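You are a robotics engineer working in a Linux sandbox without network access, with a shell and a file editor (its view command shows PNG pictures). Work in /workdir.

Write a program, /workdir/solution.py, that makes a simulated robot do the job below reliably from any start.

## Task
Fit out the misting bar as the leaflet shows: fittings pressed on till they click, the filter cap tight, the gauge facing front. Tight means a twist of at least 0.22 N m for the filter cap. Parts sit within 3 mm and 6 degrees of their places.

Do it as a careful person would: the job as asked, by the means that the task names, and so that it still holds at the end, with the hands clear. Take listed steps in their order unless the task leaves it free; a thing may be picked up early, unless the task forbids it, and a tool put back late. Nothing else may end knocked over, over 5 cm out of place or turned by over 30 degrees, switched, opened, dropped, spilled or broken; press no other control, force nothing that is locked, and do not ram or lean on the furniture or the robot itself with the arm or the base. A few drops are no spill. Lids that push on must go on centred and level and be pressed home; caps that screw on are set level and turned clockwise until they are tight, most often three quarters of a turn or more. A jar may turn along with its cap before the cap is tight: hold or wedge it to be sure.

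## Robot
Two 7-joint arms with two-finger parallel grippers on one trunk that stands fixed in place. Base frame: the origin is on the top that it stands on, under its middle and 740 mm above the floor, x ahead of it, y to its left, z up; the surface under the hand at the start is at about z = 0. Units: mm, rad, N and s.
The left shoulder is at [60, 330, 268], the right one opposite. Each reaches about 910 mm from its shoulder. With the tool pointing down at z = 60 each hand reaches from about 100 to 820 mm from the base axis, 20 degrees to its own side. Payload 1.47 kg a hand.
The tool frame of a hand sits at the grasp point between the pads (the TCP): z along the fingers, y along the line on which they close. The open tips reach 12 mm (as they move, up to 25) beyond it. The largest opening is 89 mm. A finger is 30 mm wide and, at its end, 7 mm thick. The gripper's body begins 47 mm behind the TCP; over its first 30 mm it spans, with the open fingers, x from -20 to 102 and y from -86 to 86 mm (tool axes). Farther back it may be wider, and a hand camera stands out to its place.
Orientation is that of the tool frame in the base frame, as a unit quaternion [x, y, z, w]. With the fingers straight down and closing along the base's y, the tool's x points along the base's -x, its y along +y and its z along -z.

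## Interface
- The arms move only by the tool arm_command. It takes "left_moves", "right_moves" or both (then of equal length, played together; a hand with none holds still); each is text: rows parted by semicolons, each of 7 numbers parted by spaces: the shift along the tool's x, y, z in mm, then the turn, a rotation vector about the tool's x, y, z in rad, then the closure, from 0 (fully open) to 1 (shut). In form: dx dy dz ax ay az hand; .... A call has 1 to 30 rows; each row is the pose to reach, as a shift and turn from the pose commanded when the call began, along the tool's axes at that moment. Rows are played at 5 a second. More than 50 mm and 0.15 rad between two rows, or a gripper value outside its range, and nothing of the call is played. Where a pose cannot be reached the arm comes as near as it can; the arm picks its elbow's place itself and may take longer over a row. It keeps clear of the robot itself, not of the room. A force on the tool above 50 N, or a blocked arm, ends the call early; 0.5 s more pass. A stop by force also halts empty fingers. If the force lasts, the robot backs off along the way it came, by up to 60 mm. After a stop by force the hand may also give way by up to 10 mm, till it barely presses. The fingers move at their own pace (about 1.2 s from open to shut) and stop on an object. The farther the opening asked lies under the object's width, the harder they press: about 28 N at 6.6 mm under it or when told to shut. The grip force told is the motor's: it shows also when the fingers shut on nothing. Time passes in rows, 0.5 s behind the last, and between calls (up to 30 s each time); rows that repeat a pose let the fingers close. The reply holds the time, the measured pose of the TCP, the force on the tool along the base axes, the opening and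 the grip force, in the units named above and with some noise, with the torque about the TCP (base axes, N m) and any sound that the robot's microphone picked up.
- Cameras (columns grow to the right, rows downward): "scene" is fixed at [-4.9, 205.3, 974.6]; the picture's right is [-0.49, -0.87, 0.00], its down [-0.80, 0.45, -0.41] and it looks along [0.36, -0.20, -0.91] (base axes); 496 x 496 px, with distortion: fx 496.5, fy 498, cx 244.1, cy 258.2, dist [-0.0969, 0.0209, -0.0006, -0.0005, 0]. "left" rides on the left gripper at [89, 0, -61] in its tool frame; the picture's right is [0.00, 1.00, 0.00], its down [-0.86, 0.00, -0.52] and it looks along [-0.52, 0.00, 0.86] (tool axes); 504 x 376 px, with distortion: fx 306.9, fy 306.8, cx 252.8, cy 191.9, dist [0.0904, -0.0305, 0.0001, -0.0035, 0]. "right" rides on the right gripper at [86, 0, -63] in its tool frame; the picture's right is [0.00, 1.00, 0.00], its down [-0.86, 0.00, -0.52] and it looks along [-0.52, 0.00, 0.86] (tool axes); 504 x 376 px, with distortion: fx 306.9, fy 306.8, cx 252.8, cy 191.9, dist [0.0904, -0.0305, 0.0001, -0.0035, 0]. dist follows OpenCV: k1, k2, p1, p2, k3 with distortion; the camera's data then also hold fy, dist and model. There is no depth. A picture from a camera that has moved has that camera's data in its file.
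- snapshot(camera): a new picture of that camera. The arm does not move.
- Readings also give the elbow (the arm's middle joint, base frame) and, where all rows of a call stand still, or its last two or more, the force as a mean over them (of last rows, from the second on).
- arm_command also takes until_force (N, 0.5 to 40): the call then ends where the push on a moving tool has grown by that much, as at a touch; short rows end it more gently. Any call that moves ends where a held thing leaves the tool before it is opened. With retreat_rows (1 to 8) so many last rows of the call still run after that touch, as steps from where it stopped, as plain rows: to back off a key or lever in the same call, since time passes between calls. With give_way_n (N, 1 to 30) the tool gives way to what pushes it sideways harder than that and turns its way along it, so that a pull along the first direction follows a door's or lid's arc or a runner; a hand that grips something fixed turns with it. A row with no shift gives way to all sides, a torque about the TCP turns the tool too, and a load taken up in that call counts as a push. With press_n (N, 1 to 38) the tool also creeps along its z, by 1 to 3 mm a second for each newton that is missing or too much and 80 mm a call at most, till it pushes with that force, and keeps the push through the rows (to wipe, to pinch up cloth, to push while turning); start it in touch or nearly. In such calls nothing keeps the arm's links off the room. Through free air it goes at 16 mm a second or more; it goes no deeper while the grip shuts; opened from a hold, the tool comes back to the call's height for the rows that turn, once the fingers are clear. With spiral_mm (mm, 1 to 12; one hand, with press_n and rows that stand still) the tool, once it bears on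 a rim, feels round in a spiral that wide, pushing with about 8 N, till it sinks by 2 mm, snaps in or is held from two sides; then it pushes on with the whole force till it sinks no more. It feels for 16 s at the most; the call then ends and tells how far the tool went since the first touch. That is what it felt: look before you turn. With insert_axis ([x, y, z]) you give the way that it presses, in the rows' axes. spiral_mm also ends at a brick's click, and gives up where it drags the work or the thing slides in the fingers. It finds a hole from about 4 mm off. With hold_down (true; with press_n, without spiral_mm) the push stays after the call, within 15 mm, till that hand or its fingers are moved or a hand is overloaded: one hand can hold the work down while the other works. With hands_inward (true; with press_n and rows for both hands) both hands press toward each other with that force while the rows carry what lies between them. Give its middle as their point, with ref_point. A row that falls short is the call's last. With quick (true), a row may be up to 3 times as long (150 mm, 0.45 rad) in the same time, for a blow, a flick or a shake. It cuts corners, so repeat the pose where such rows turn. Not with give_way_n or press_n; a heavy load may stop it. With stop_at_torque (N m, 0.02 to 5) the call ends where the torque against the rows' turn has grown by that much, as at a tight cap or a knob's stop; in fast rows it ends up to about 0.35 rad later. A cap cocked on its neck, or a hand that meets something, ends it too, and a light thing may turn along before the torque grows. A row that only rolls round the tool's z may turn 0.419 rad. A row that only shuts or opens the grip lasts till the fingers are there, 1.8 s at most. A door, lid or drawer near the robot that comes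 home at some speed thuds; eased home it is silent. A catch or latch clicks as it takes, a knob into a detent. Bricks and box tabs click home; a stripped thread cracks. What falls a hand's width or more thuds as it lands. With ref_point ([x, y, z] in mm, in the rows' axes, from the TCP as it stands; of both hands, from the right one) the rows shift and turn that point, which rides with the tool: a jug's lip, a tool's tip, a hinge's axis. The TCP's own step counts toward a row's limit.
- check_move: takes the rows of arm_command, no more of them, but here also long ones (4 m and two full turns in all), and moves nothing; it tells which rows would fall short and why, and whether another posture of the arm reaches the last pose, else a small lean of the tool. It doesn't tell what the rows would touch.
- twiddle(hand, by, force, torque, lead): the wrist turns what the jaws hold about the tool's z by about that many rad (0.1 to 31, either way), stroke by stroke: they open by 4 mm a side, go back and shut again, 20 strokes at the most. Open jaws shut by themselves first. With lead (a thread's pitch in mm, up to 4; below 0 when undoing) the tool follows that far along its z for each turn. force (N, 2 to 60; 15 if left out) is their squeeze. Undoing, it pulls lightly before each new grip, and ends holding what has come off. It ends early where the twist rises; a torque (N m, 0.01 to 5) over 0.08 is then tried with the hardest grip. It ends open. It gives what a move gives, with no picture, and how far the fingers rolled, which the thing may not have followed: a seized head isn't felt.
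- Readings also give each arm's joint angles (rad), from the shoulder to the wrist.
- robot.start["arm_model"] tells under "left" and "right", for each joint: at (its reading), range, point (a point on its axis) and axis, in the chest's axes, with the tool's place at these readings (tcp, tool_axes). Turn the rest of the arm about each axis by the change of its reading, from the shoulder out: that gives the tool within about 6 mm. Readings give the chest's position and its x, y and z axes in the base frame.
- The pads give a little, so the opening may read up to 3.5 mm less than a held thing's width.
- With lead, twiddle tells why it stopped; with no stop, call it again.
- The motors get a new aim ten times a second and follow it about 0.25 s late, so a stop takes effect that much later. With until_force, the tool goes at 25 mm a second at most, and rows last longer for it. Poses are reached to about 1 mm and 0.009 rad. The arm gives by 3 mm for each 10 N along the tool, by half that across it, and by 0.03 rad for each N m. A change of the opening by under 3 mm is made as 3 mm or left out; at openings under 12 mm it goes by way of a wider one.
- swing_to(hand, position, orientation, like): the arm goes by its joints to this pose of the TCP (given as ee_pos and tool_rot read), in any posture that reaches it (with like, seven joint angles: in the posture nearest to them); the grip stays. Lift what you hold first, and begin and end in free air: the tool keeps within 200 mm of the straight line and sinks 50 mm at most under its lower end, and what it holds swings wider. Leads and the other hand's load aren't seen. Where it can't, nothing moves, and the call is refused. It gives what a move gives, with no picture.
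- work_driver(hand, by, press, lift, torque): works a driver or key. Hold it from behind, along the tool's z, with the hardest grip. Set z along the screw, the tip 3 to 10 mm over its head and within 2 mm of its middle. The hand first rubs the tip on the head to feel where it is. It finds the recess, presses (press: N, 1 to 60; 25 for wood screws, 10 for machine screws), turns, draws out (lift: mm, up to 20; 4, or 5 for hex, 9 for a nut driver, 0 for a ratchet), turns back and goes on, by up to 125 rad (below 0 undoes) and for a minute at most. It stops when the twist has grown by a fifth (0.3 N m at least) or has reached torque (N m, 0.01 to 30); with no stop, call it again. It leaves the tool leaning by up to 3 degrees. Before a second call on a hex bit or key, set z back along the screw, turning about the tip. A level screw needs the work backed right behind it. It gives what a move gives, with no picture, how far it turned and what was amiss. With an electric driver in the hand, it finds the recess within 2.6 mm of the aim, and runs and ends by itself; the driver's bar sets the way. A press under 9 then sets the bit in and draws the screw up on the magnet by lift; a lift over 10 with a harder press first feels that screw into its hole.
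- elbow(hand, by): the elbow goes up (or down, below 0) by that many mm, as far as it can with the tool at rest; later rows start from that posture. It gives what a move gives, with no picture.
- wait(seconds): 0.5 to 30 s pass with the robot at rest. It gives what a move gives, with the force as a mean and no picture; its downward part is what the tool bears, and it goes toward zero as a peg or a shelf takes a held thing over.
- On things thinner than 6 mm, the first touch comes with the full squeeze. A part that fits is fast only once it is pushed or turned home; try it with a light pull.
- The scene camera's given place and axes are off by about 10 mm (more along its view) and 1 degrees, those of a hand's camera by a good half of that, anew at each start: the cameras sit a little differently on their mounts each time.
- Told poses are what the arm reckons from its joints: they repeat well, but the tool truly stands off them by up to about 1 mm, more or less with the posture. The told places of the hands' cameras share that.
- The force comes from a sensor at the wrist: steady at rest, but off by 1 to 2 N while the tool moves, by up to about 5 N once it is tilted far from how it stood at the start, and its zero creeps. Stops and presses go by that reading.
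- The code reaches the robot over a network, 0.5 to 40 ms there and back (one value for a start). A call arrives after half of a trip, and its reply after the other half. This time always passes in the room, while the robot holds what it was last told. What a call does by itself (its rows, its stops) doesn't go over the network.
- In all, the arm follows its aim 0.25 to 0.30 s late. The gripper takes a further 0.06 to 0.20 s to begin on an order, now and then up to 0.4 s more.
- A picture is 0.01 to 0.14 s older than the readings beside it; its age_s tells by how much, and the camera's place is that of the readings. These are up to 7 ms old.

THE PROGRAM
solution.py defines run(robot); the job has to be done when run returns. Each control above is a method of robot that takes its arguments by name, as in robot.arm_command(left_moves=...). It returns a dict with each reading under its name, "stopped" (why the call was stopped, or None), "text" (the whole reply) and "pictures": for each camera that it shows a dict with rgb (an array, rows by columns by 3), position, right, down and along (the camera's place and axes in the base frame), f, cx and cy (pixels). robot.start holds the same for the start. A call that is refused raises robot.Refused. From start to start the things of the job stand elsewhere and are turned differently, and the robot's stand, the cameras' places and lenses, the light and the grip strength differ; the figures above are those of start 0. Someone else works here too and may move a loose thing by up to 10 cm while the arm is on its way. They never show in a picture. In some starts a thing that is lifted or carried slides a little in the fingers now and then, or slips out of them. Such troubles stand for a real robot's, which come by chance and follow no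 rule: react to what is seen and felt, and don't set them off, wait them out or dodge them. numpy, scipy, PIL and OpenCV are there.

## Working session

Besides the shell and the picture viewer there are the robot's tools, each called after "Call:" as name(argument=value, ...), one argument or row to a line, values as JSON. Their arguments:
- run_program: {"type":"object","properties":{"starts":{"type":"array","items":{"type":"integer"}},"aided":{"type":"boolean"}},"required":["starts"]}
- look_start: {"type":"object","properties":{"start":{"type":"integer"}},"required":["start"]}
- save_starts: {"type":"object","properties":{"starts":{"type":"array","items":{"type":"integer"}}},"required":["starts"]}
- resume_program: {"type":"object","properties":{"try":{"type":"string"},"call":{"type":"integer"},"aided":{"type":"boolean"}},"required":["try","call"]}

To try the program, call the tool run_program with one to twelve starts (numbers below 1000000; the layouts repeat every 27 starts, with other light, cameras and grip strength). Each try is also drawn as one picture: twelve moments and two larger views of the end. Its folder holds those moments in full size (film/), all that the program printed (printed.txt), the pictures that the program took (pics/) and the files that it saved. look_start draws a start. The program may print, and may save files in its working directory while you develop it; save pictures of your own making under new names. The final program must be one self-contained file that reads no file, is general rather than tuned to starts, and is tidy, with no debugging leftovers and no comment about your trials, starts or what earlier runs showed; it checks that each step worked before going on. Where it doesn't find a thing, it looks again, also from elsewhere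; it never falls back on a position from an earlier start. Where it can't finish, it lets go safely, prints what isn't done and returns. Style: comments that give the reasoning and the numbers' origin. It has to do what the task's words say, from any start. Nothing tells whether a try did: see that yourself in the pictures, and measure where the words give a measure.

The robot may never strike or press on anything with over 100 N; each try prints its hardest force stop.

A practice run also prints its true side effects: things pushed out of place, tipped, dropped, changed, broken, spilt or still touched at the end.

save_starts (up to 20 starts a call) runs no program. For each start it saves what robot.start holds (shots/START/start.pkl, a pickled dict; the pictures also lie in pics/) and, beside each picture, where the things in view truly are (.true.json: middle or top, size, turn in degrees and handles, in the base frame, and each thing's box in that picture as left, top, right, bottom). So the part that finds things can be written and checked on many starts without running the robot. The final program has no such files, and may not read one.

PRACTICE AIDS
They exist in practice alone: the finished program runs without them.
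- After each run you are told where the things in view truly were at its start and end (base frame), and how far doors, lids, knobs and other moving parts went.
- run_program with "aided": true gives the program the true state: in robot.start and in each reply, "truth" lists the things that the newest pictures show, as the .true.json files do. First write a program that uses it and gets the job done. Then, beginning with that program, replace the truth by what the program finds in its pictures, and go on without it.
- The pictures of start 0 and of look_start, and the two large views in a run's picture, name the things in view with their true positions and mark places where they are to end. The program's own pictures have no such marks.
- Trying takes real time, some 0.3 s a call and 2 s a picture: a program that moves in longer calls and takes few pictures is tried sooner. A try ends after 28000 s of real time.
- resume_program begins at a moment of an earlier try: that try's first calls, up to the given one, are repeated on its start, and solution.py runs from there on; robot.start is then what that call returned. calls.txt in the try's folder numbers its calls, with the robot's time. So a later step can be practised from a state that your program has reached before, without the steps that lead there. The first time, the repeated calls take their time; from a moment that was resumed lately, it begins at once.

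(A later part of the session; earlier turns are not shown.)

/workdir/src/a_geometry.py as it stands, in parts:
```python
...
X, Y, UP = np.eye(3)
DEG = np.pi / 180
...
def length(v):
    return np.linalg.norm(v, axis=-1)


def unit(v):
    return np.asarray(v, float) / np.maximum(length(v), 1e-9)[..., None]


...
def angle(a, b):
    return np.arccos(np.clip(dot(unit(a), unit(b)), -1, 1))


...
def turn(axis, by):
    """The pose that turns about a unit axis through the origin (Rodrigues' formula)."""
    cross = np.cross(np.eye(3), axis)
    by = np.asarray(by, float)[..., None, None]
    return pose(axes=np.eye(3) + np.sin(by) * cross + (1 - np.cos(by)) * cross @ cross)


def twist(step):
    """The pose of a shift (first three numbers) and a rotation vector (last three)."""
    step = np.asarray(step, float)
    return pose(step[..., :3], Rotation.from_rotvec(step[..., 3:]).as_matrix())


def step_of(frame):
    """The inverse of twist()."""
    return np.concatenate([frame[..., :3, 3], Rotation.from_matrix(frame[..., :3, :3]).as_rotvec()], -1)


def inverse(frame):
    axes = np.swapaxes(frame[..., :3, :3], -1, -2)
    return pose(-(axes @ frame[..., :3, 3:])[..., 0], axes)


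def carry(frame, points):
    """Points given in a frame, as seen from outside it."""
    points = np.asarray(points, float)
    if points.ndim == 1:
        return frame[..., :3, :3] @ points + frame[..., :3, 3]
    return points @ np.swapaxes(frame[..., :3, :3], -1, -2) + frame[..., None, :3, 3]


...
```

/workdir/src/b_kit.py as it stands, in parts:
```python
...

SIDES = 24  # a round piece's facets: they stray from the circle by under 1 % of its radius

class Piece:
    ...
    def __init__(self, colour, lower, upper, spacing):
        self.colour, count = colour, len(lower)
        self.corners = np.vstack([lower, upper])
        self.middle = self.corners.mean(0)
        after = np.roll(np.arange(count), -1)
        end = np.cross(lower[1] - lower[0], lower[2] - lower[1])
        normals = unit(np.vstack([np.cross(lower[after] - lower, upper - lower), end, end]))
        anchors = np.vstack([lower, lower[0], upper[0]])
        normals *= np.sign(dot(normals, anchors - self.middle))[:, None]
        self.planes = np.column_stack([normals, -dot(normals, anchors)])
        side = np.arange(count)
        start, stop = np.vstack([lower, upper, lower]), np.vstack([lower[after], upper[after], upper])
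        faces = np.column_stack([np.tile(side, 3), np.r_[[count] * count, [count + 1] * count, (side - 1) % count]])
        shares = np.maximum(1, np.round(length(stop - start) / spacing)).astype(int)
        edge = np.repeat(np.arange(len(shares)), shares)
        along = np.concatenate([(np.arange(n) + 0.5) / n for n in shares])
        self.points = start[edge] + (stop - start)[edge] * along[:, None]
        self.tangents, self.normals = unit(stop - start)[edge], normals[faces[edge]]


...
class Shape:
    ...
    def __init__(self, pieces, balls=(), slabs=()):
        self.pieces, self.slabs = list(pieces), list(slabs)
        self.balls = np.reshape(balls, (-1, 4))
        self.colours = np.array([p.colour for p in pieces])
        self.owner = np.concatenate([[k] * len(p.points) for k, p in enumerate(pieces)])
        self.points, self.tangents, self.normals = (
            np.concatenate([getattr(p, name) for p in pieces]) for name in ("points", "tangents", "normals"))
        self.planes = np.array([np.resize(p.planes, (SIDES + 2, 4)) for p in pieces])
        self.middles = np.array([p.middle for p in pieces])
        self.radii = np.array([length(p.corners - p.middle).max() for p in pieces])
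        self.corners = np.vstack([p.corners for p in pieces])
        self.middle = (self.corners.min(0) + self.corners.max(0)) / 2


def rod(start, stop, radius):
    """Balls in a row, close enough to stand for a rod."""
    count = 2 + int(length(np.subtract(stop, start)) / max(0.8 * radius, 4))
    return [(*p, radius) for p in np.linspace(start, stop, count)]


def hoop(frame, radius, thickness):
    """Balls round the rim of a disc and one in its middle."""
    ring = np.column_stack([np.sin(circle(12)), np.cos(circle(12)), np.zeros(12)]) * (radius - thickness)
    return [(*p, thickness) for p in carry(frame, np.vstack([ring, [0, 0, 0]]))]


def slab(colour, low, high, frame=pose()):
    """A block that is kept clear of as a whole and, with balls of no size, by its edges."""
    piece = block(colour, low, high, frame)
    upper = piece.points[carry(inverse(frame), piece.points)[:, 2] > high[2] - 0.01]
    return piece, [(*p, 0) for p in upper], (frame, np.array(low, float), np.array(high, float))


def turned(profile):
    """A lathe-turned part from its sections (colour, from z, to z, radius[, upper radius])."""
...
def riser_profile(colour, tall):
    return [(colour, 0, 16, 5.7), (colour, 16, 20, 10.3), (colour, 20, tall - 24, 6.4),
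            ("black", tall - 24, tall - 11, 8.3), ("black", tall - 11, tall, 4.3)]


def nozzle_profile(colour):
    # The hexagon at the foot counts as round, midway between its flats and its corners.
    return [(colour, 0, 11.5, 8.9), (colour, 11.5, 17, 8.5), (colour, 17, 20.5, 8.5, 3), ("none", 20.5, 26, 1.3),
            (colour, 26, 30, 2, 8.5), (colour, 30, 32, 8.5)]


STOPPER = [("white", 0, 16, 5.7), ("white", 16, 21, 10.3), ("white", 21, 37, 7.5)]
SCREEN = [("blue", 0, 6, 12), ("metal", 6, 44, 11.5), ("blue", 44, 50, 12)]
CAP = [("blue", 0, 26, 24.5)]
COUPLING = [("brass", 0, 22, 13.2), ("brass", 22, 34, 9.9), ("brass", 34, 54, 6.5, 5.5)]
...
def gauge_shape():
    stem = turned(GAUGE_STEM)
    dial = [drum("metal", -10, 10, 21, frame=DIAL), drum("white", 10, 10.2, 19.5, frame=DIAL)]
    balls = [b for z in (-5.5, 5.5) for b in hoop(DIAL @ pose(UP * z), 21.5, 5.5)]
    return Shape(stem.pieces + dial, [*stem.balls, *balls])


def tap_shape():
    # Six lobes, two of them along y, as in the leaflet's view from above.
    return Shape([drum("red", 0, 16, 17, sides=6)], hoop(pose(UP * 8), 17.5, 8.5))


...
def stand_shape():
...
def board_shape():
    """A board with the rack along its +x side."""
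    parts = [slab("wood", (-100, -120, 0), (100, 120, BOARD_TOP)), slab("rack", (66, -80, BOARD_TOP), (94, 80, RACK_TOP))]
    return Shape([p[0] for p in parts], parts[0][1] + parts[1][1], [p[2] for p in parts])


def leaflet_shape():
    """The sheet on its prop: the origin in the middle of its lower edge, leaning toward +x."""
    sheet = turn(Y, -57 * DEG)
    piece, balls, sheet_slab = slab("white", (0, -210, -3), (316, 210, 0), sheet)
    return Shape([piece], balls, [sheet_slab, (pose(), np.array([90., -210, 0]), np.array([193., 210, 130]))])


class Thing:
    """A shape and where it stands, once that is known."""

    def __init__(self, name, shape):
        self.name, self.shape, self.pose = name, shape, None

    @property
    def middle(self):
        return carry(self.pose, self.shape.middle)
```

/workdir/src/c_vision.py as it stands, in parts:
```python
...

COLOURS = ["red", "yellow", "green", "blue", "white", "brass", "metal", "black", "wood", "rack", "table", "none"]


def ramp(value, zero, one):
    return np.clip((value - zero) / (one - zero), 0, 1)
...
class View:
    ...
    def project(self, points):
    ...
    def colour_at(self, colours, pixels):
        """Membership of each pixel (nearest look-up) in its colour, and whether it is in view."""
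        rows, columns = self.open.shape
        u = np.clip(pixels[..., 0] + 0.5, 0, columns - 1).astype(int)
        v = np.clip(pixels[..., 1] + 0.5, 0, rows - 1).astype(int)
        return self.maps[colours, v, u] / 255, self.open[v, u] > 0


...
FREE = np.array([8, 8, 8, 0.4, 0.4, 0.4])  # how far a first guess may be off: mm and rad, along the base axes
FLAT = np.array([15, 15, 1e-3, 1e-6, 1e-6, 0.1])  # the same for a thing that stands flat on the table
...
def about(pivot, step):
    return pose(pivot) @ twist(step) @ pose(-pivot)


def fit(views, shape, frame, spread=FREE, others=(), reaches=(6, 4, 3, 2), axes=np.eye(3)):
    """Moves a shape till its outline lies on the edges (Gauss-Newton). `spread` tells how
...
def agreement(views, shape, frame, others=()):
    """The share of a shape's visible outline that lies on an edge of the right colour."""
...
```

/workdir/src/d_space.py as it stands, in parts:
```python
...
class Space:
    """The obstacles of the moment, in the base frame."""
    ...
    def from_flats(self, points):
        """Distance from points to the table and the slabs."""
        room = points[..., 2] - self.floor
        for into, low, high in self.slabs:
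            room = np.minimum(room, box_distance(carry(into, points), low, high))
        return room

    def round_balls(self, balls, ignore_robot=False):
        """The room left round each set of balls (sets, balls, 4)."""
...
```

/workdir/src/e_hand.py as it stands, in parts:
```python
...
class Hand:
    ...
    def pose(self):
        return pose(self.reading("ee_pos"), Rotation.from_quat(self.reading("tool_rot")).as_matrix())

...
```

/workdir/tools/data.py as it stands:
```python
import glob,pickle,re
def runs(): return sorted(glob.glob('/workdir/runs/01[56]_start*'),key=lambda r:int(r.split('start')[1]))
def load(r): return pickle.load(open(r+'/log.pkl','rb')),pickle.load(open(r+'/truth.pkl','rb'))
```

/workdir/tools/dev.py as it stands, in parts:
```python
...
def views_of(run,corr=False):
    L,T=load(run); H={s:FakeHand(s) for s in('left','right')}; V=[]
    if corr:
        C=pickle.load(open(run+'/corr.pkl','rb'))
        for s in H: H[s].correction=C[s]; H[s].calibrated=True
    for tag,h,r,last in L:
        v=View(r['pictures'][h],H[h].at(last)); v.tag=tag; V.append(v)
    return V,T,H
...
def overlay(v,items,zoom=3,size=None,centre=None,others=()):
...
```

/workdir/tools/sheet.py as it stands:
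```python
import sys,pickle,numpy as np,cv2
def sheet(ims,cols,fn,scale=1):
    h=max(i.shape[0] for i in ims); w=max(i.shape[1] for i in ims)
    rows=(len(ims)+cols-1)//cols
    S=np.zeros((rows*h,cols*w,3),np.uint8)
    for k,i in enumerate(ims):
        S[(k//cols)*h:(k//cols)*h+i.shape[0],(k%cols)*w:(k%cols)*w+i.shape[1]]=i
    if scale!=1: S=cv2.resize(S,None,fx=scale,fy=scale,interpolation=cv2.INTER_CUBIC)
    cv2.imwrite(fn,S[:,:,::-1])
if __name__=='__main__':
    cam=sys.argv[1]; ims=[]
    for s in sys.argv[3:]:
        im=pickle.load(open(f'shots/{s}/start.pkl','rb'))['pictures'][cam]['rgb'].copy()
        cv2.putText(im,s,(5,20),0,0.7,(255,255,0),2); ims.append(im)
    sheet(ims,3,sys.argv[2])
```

View /workdir/view/a.png

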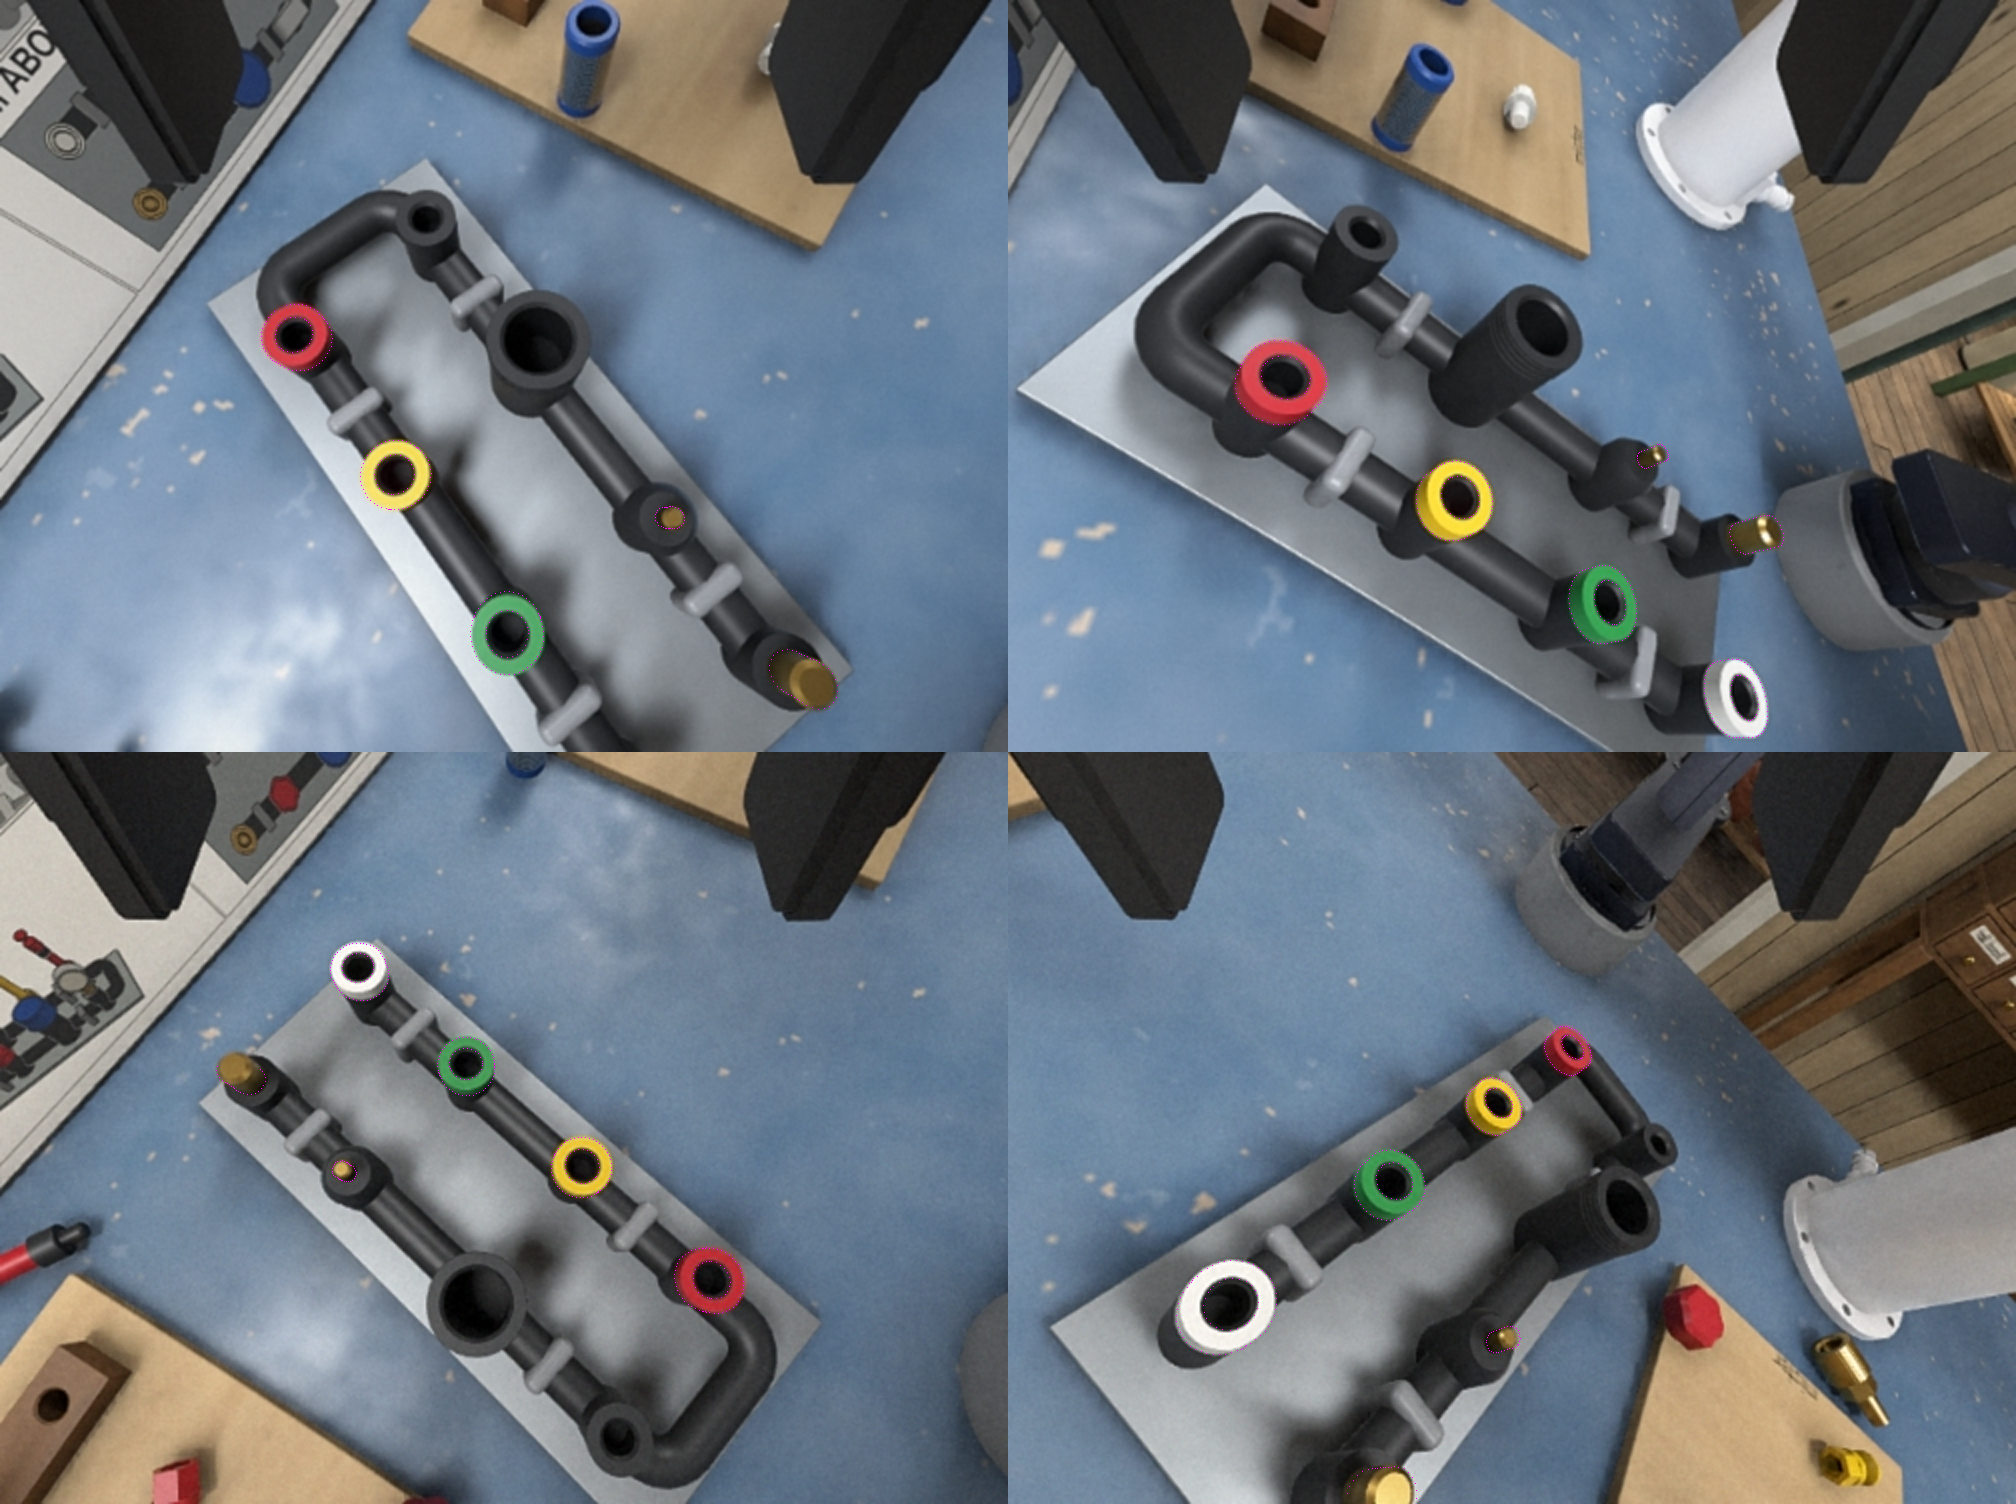

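```bash
cd /workdir && python3 - <<'E'
s=open('src/b_kit.py').read()
s=s.replace('''        self.middle = (self.corners.min(0) + self.corners.max(0)) / 2
''','''        self.middle = (self.corners.min(0) + self.corners.max(0)) / 2

    def depth(self, points):
        """For each point and piece, how far inside the piece it lies (below zero: outside)."""
        return -(self.planes[..., :3] @ points.T + self.planes[..., 3:]).max(1).T

    def spots(self, count):
        """Random points inside the coloured pieces, and as many in a shell round them."""
        coloured = [p for p in self.pieces if p.colour != "none" and p.volume > 30]
        shares = np.sqrt([p.volume for p in coloured])
        inside, shell = [], []
        for piece, share in zip(coloured, np.ceil(count * shares / shares.sum()).astype(int)):
            ends = RANDOM.choice(piece.points, (2, 8 * share))
            points = ends[0] + (ends[1] - ends[0]) * RANDOM.uniform(0.1, 0.3, (8 * share, 1))
            inside += [(*p, COLOURS.index(piece.colour)) for p in points[:share]]
            out = unit(ends[0] - piece.middle)
            points = ends[0] + out * max(6, 0.1 * length(piece.corners - piece.middle).max())
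            shell += [(*p, COLOURS.index(piece.colour)) for p in points[self.depth(points).max(1) < -3][:share]]
        return np.array(inside), np.array(shell)
''')
s=s.replace('''        side = np.arange(count)
''','''        self.volume = cv2.contourArea(np.float32((lower - lower[0]) @ np.linalg.svd(end[None])[2][1:].T)) * length(upper.mean(0) - lower.mean(0))
        side = np.arange(count)
''')
s=s.replace('''SIDES = 24''','''COLOURS = ["red", "yellow", "green", "blue", "white", "brass", "metal", "black", "wood", "rack", "table", "none"]
RANDOM = np.random.default_rng(0)
SIDES = 24''')
s=s.replace('slab("white", (0, -210','slab("metal", (0, -210')
s=s[:s.index('class Thing')]+'''class Thing:
    """A shape and where it stands, once that is known. A search for it starts from patches
    of its `colour`, about `width` wide, at the `heights` given."""

    flat = True

    def __init__(self, name, shape, colour, width, heights):
        self.name, self.shape, self.pose = name, shape, None
        self.colour, self.width, self.heights = colour, width, heights
        self.inside, self.shell = shape.spots(60)

    @property
    def middle(self):
        return carry(self.pose, self.shape.middle)


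class Part(Thing):
    """A loose part. It may lie, lean or stand."""

    flat = False

    def __init__(self, name, shape, colour, width, heights=(9, 18, 33)):
        super().__init__(name, shape, colour, width, heights)


def make_things():
    stand = Thing("stand", stand_shape(), "green", 22, [50])
    boards = [Thing("board", board_shape(), "wood", 150, [9]) for _ in range(2)]
    leaflet = Thing("leaflet", leaflet_shape(), "metal", 120, [50])
    parts = [Part(f"{c} riser", turned(riser_profile(c, tall)), c, 16, (9, 18, 55)) for c, tall in (("green", 126), ("yellow", 101), ("red", 76))]
    parts += [Part("cap", turned(CAP), "blue", 45), Part("tap", tap_shape(), "red", 30), Part("coupling", turned(COUPLING), "brass", 24),
              Part("gauge", gauge_shape(), "metal", 36, (12, 22, 60)), Part("screen", turned(SCREEN), "blue", 16, (12, 21, 50))]
    parts += [Part(f"{c} nozzle", turned(nozzle_profile(c)), c, 18) for c in ("green", "yellow", "red")]
    parts += [Part("stopper", turned(STOPPER), "white", 18)]
    return stand, boards, leaflet, parts
'''
open('src/b_kit.py','w').write(s)
s=open('src/c_vision.py').read()
s=s.replace('''COLOURS = ["red", "yellow", "green", "blue", "white", "brass", "metal", "black", "wood", "rack", "table", "none"]


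''','''
''')
s+='''

def patches(views, thing, space, low, high, count):
    """The most telling places where the pictures agree on a patch of a thing's colour."""
    cell = thing.width / 5
    xs, ys = np.arange(low[0], high[0], cell), np.arange(low[1], high[1], cell)
    places, merits = [], []
    for height in thing.heights:
        points = np.stack(np.meshgrid(xs, ys, [height], indexing="ij"), -1)[:, :, 0]
        total, seen = 0, 0.5
        for view in views:
            member, shown = view.colour_at(COLOURS.index(thing.colour), view.project(points))
            total, seen = total + member * shown, seen + shown
        share = total / seen
        # A patch of the right width stands out from its surroundings; a wide area does not.
        merit = cv2.GaussianBlur(share, (0, 0), 1.5) - 0.8 * cv2.GaussianBlur(share, (0, 0), 6)
        peaks = (merit == cv2.dilate(merit, np.ones((5, 5)))) & (merit > 0.07)
        places.append(points[peaks])
        merits.append(merit[peaks])
    places, merits = np.vstack(places), np.concatenate(merits)
    chosen = []
    for place in places[np.argsort(-merits)]:
        taken = space.round_balls(np.r_[place, 0][None, None])[0] < -1
        if not taken and all(length((place - other)[:2]) > thing.width for other in chosen):
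            chosen.append(place)
            if len(chosen) == count:
                break
    return chosen


def colour_score(views, thing, frames):
    """How well each pose puts the thing's inside on its colours and its shell off them."""
    means = []
    for spots in (thing.inside, thing.shell):
        points, total, seen = carry(frames, spots[:, :3]), 0, 0.3
        for view in views:
            member, shown = view.colour_at(spots[:, 3].astype(int), view.project(points))
            total, seen = total + member * shown, seen + shown
        means.append((total / seen).mean(-1))
    return means[0] - 0.5 * means[1]


def rough_pose(views, thing, place, space):
    """Tries random poses at a patch, then breeds from the best with ever smaller changes."""
    count = 400
    frames = turn(UP, RANDOM.uniform(0, 2 * np.pi, count))
    if not thing.flat:
        tilts = RANDOM.choice([0, 90, 90, 90, 90, 180], count) + RANDOM.normal(0, 14, count)
        rolls = RANDOM.integers(0, 4, count) * 90
        frames = frames @ turn(Y, tilts * DEG) @ turn(UP, rolls * DEG)
    anchors = RANDOM.choice(thing.inside[thing.inside[:, 3] == COLOURS.index(thing.colour), :3], count)
    frames[:, :3, 3] = (place - (frames[:, :3, :3] @ anchors[..., None])[..., 0]) * [1, 1, not thing.flat]
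    size = length(thing.shape.corners - thing.shape.middle).max()
    stir = thing.width * 0.22 * np.r_[1, 1, 1, np.ones(3) / size * 1.5]
    if thing.flat:
        stir[2:5] = 0
    for scale in (1, 1, 0.7, 0.5, 0.35, 0.25, 0.15, 0):
        scores = colour_score(views, thing, frames)
        if not thing.flat:
            # A part rests on something: it neither floats nor sinks into the table or a board.
            lowest = space.from_flats(carry(frames, thing.shape.corners[::5])).min(-1)
            scores -= 0.01 * np.maximum(lowest - 4, 0) + 0.01 * np.maximum(-lowest - 3, 0) * (frames[:, 2, 2] < 0.98)
        best = frames[np.argsort(-scores)[:20]]
        parents = best[(RANDOM.random(180) ** 2 * 20).astype(int)]
        pivots = carry(parents, thing.shape.middle)
        frames = np.concatenate([best, about(pivots, RANDOM.normal(size=(180, 6)) * stir * scale) @ parents])
    return best[0], scores.max()


def facing_views(views, place, count):
    """The pictures that show a place largest."""
    showing = [v for v in views if v.colour_at(0, v.project(place[None]))[1][0]]
    return sorted(showing, key=lambda v: length(v.eye - place))[:count]


def settle(views, thing, frame, others):
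    """Refines a rough pose; a part is also tried the other way round. Returns the best."""
    if thing.flat:
        tries = [fit(views, thing.shape, f, FLAT, others, (12, 8, 5, 3))
                 for f in (frame, frame @ turn(UP, np.pi))[:1 + (thing.name == "board")]]
    else:
        middle = thing.shape.middle
        tries = [fit(views, thing.shape, f, FREE, others) for f in (frame, frame @ about(middle, [0, 0, 0, np.pi, 0, 0]))]
    scores = [agreement(views, thing.shape, f, others) for f in tries]
    return tries[np.argmax(scores)], max(scores)


def search(views, thing, others, low=(80, -650), high=(640, 780)):
    """The best pose for a thing within an area, and how well the pictures agree with it."""
    others = [t for t in others if t.pose is not None and t is not thing]
    space = Space(others, balls=())
    rough = []
    for place in patches(views, thing, space, low, high, 5):
        near = facing_views(views, place, 6)
        rough.append((*rough_pose(near, thing, place, space), near))
    rough.sort(key=lambda r: -r[1])
    found = [settle(near, thing, frame, others) for frame, score, near in rough[:3] if score > 0.5 * rough[0][1]]
    return max(found, key=lambda f: f[1], default=(None, 0))
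'''
s=s.replace("return pose(pivot) @ twist(step) @ pose(-pivot)","return pose(pivot) @ twist(step) @ pose(np.negative(pivot))")
open('src/c_vision.py','w').write(s)
E
cat >> tools/dev.py <<'E'
NAMES={'cap':'filter cap','tap':'tap grip','coupling':'hose coupling','gauge':'pressure gauge','screen':'filter screen','stopper':'end stopper','stand':'misting bar stand','leaflet':'leaflet'}
for c in('red','green','yellow'): NAMES[c+' riser']=c+' riser pipe'; NAMES[c+' nozzle']=c+' mist nozzle'
def err(th,T):
    if th.pose is None: return 'none'
    t=T[NAMES[th.name]] if th.name!='board' else min((T['ware board L'],T['ware board R']),key=lambda t:abs(t['centre'][1]-th.pose[1,3]))
    if th.flat:
        P=flat(t,0 if th.name=='stand' else np.pi/2)
        if th.name=='leaflet': P=P@pose((-96.5,0,0))
        s=step_of(inverse(P)@th.pose); return s[[0,1,5]]*[1,1,57.3]
    return np.r_[th.middle-t['centre'],angle(th.pose[:3,2],UP)/DEG-t['tilt']]
E
cat > /tmp/t.py <<'E'
exec(open('/workdir/tools/dev.py').read())
ims=[]
for r in runs():
    V,T,H=views_of(r); stand,boards,leaflet,parts=make_things(); high=[v for v in V if v.tag=='high']; print(r[-7:],end=' ')
    t=time.time(); stand.pose,a=search(high,stand,[]); print('stand',err(stand,T),'%.2f %.1fs'%(a,time.time()-t),end=' ')
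    V,T,H=views_of(r,True); vs=[v for v in V if v.tag in('high','stand')]; known=[stand]
    for th in boards+[leaflet]:
        t=time.time(); th.pose,a=search(vs,th,known); known.append(th); print(th.name,err(th,T),'%.2f %.1fs'%(a,time.time()-t),end=' ')
    print()
    if len(ims)<4: ims+=[overlay(v,[(k.shape,k.pose) for k in known],2) for v in [v for v in V if v.tag=='high'][2::2]]
sheet(ims,2,'view/a.png')
E
python3 /tmp/t.py
```

```text
_start1 stand [-1.17 -4.84 -0.25] 0.59 0.3s board [ -0.13  -0.62 -89.71] 0.46 0.4s board [ -0.13  -0.63 -89.71] 0.46 0.4s leaflet [-268.87   20.92   45.5 ] 0.06 0.4s 
_start3 stand [-8.39  2.43  0.24] 0.28 0.2s board [ -0.23  -0.44 -90.31] 0.47 0.4s board [ -0.23  -0.43 -90.31] 0.47 0.4s leaflet [-374.35 -411.81  161.35] 0.08 0.4s 
_start6 stand [ 5.06 -4.14  0.19] 0.49 0.2s board [ 1.63  0.49 90.36] 0.57 0.4s board [-0.03  1.05 90.01] 0.53 0.4s leaflet [-508.42  474.27    9.74] 0.04 0.4s 
_start7 stand [5.67 0.2  0.87] 0.56 0.2s board [ 0.76  0.33 89.92] 0.49 0.3s board [ 0.77  0.34 89.92] 0.49 0.4s leaflet [-484.7  -461.51  140.67] 0.10 0.4s 
_start8 stand [-0.2   0.39 -0.52] 0.33 0.2s board [ 1.2   1.6  89.83] 0.40 0.3s board [ -0.41  -3.09 -90.28] 0.45 0.4s leaflet [-553.38 -518.05  -14.77] 0.05 0.4s 
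_start9 stand [6.75 1.88 1.07] 0.32 0.2s board [ 1.28 -0.85 89.56] 0.40 0.4s board [ 1.28 -0.85 89.57] 0.40 0.4s leaflet [-154.02  773.44  -92.4 ] 0.17 0.3s 
start10 stand [ 6.2   7.41 -0.42] 0.35 0.3s board [  0.31   0.5  -90.1 ] 0.51 0.5s board [  0.31   0.5  -90.1 ] 0.51 0.5s leaflet [-246.61  503.26  -58.94] 0.07 0.4s 
start12 stand [3.76 3.41 0.31] 0.39 0.2s board [ -0.66   0.86 -89.96] 0.46 0.4s board [ -0.66   0.85 -89.97] 0.46 0.4s leaflet [103.69 -34.9  143.68] 0.07 0.5s 
start13 stand [-1.87 -0.42  0.43] 0.49 0.2s board [-0.09  0.14 90.26] 0.50 0.5s board [-0.09  0.14 90.26] 0.50 0.5s leaflet [-192.16  -17.17  -74.12] 0.07 0.4s 
start16 stand [-2.71  2.14  0.17] 0.42 0.2s board [ 0.44 -0.95 89.81] 0.49 0.4s board [ -0.    -1.94 -90.38] 0.48 0.4s leaflet [-129.81 -103.84   49.02] 0.11 0.4s 
start19 stand [ 5.71 -2.36 -0.71] 0.41 0.1s board [ 1.5  -0.88 89.65] 0.48 0.4s board [ 1.5  -0.88 89.65] 0.48 0.4s leaflet [-285.41  849.28  176.28] 0.07 0.4s 
start20 stand [3.85 0.96 0.21] 0.53 0.2s board [  0.47   0.25 -90.07] 0.53 0.4s board [ 0.66 -1.15 89.73] 0.45 0.4s leaflet [155.28 -19.45 166.85] 0.13 0.4s 
start22 stand [ 1.02 -7.67  0.83] 0.52 0.2s board [ 0.83  1.03 89.89] 0.46 0.3s board [ 0.84  0.06 89.95] 0.48 0.4s leaflet [ 159.29   33.32 -157.76] 0.12 0.3s 
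start24 stand [-1.28 -4.22  1.14] 0.36 0.2s board [-0.97  1.66 89.92] 0.59 0.4s board [-0.97  1.66 89.92] 0.59 0.4s leaflet [-293.63   31.24  -35.51] 0.04 0.4s 
```

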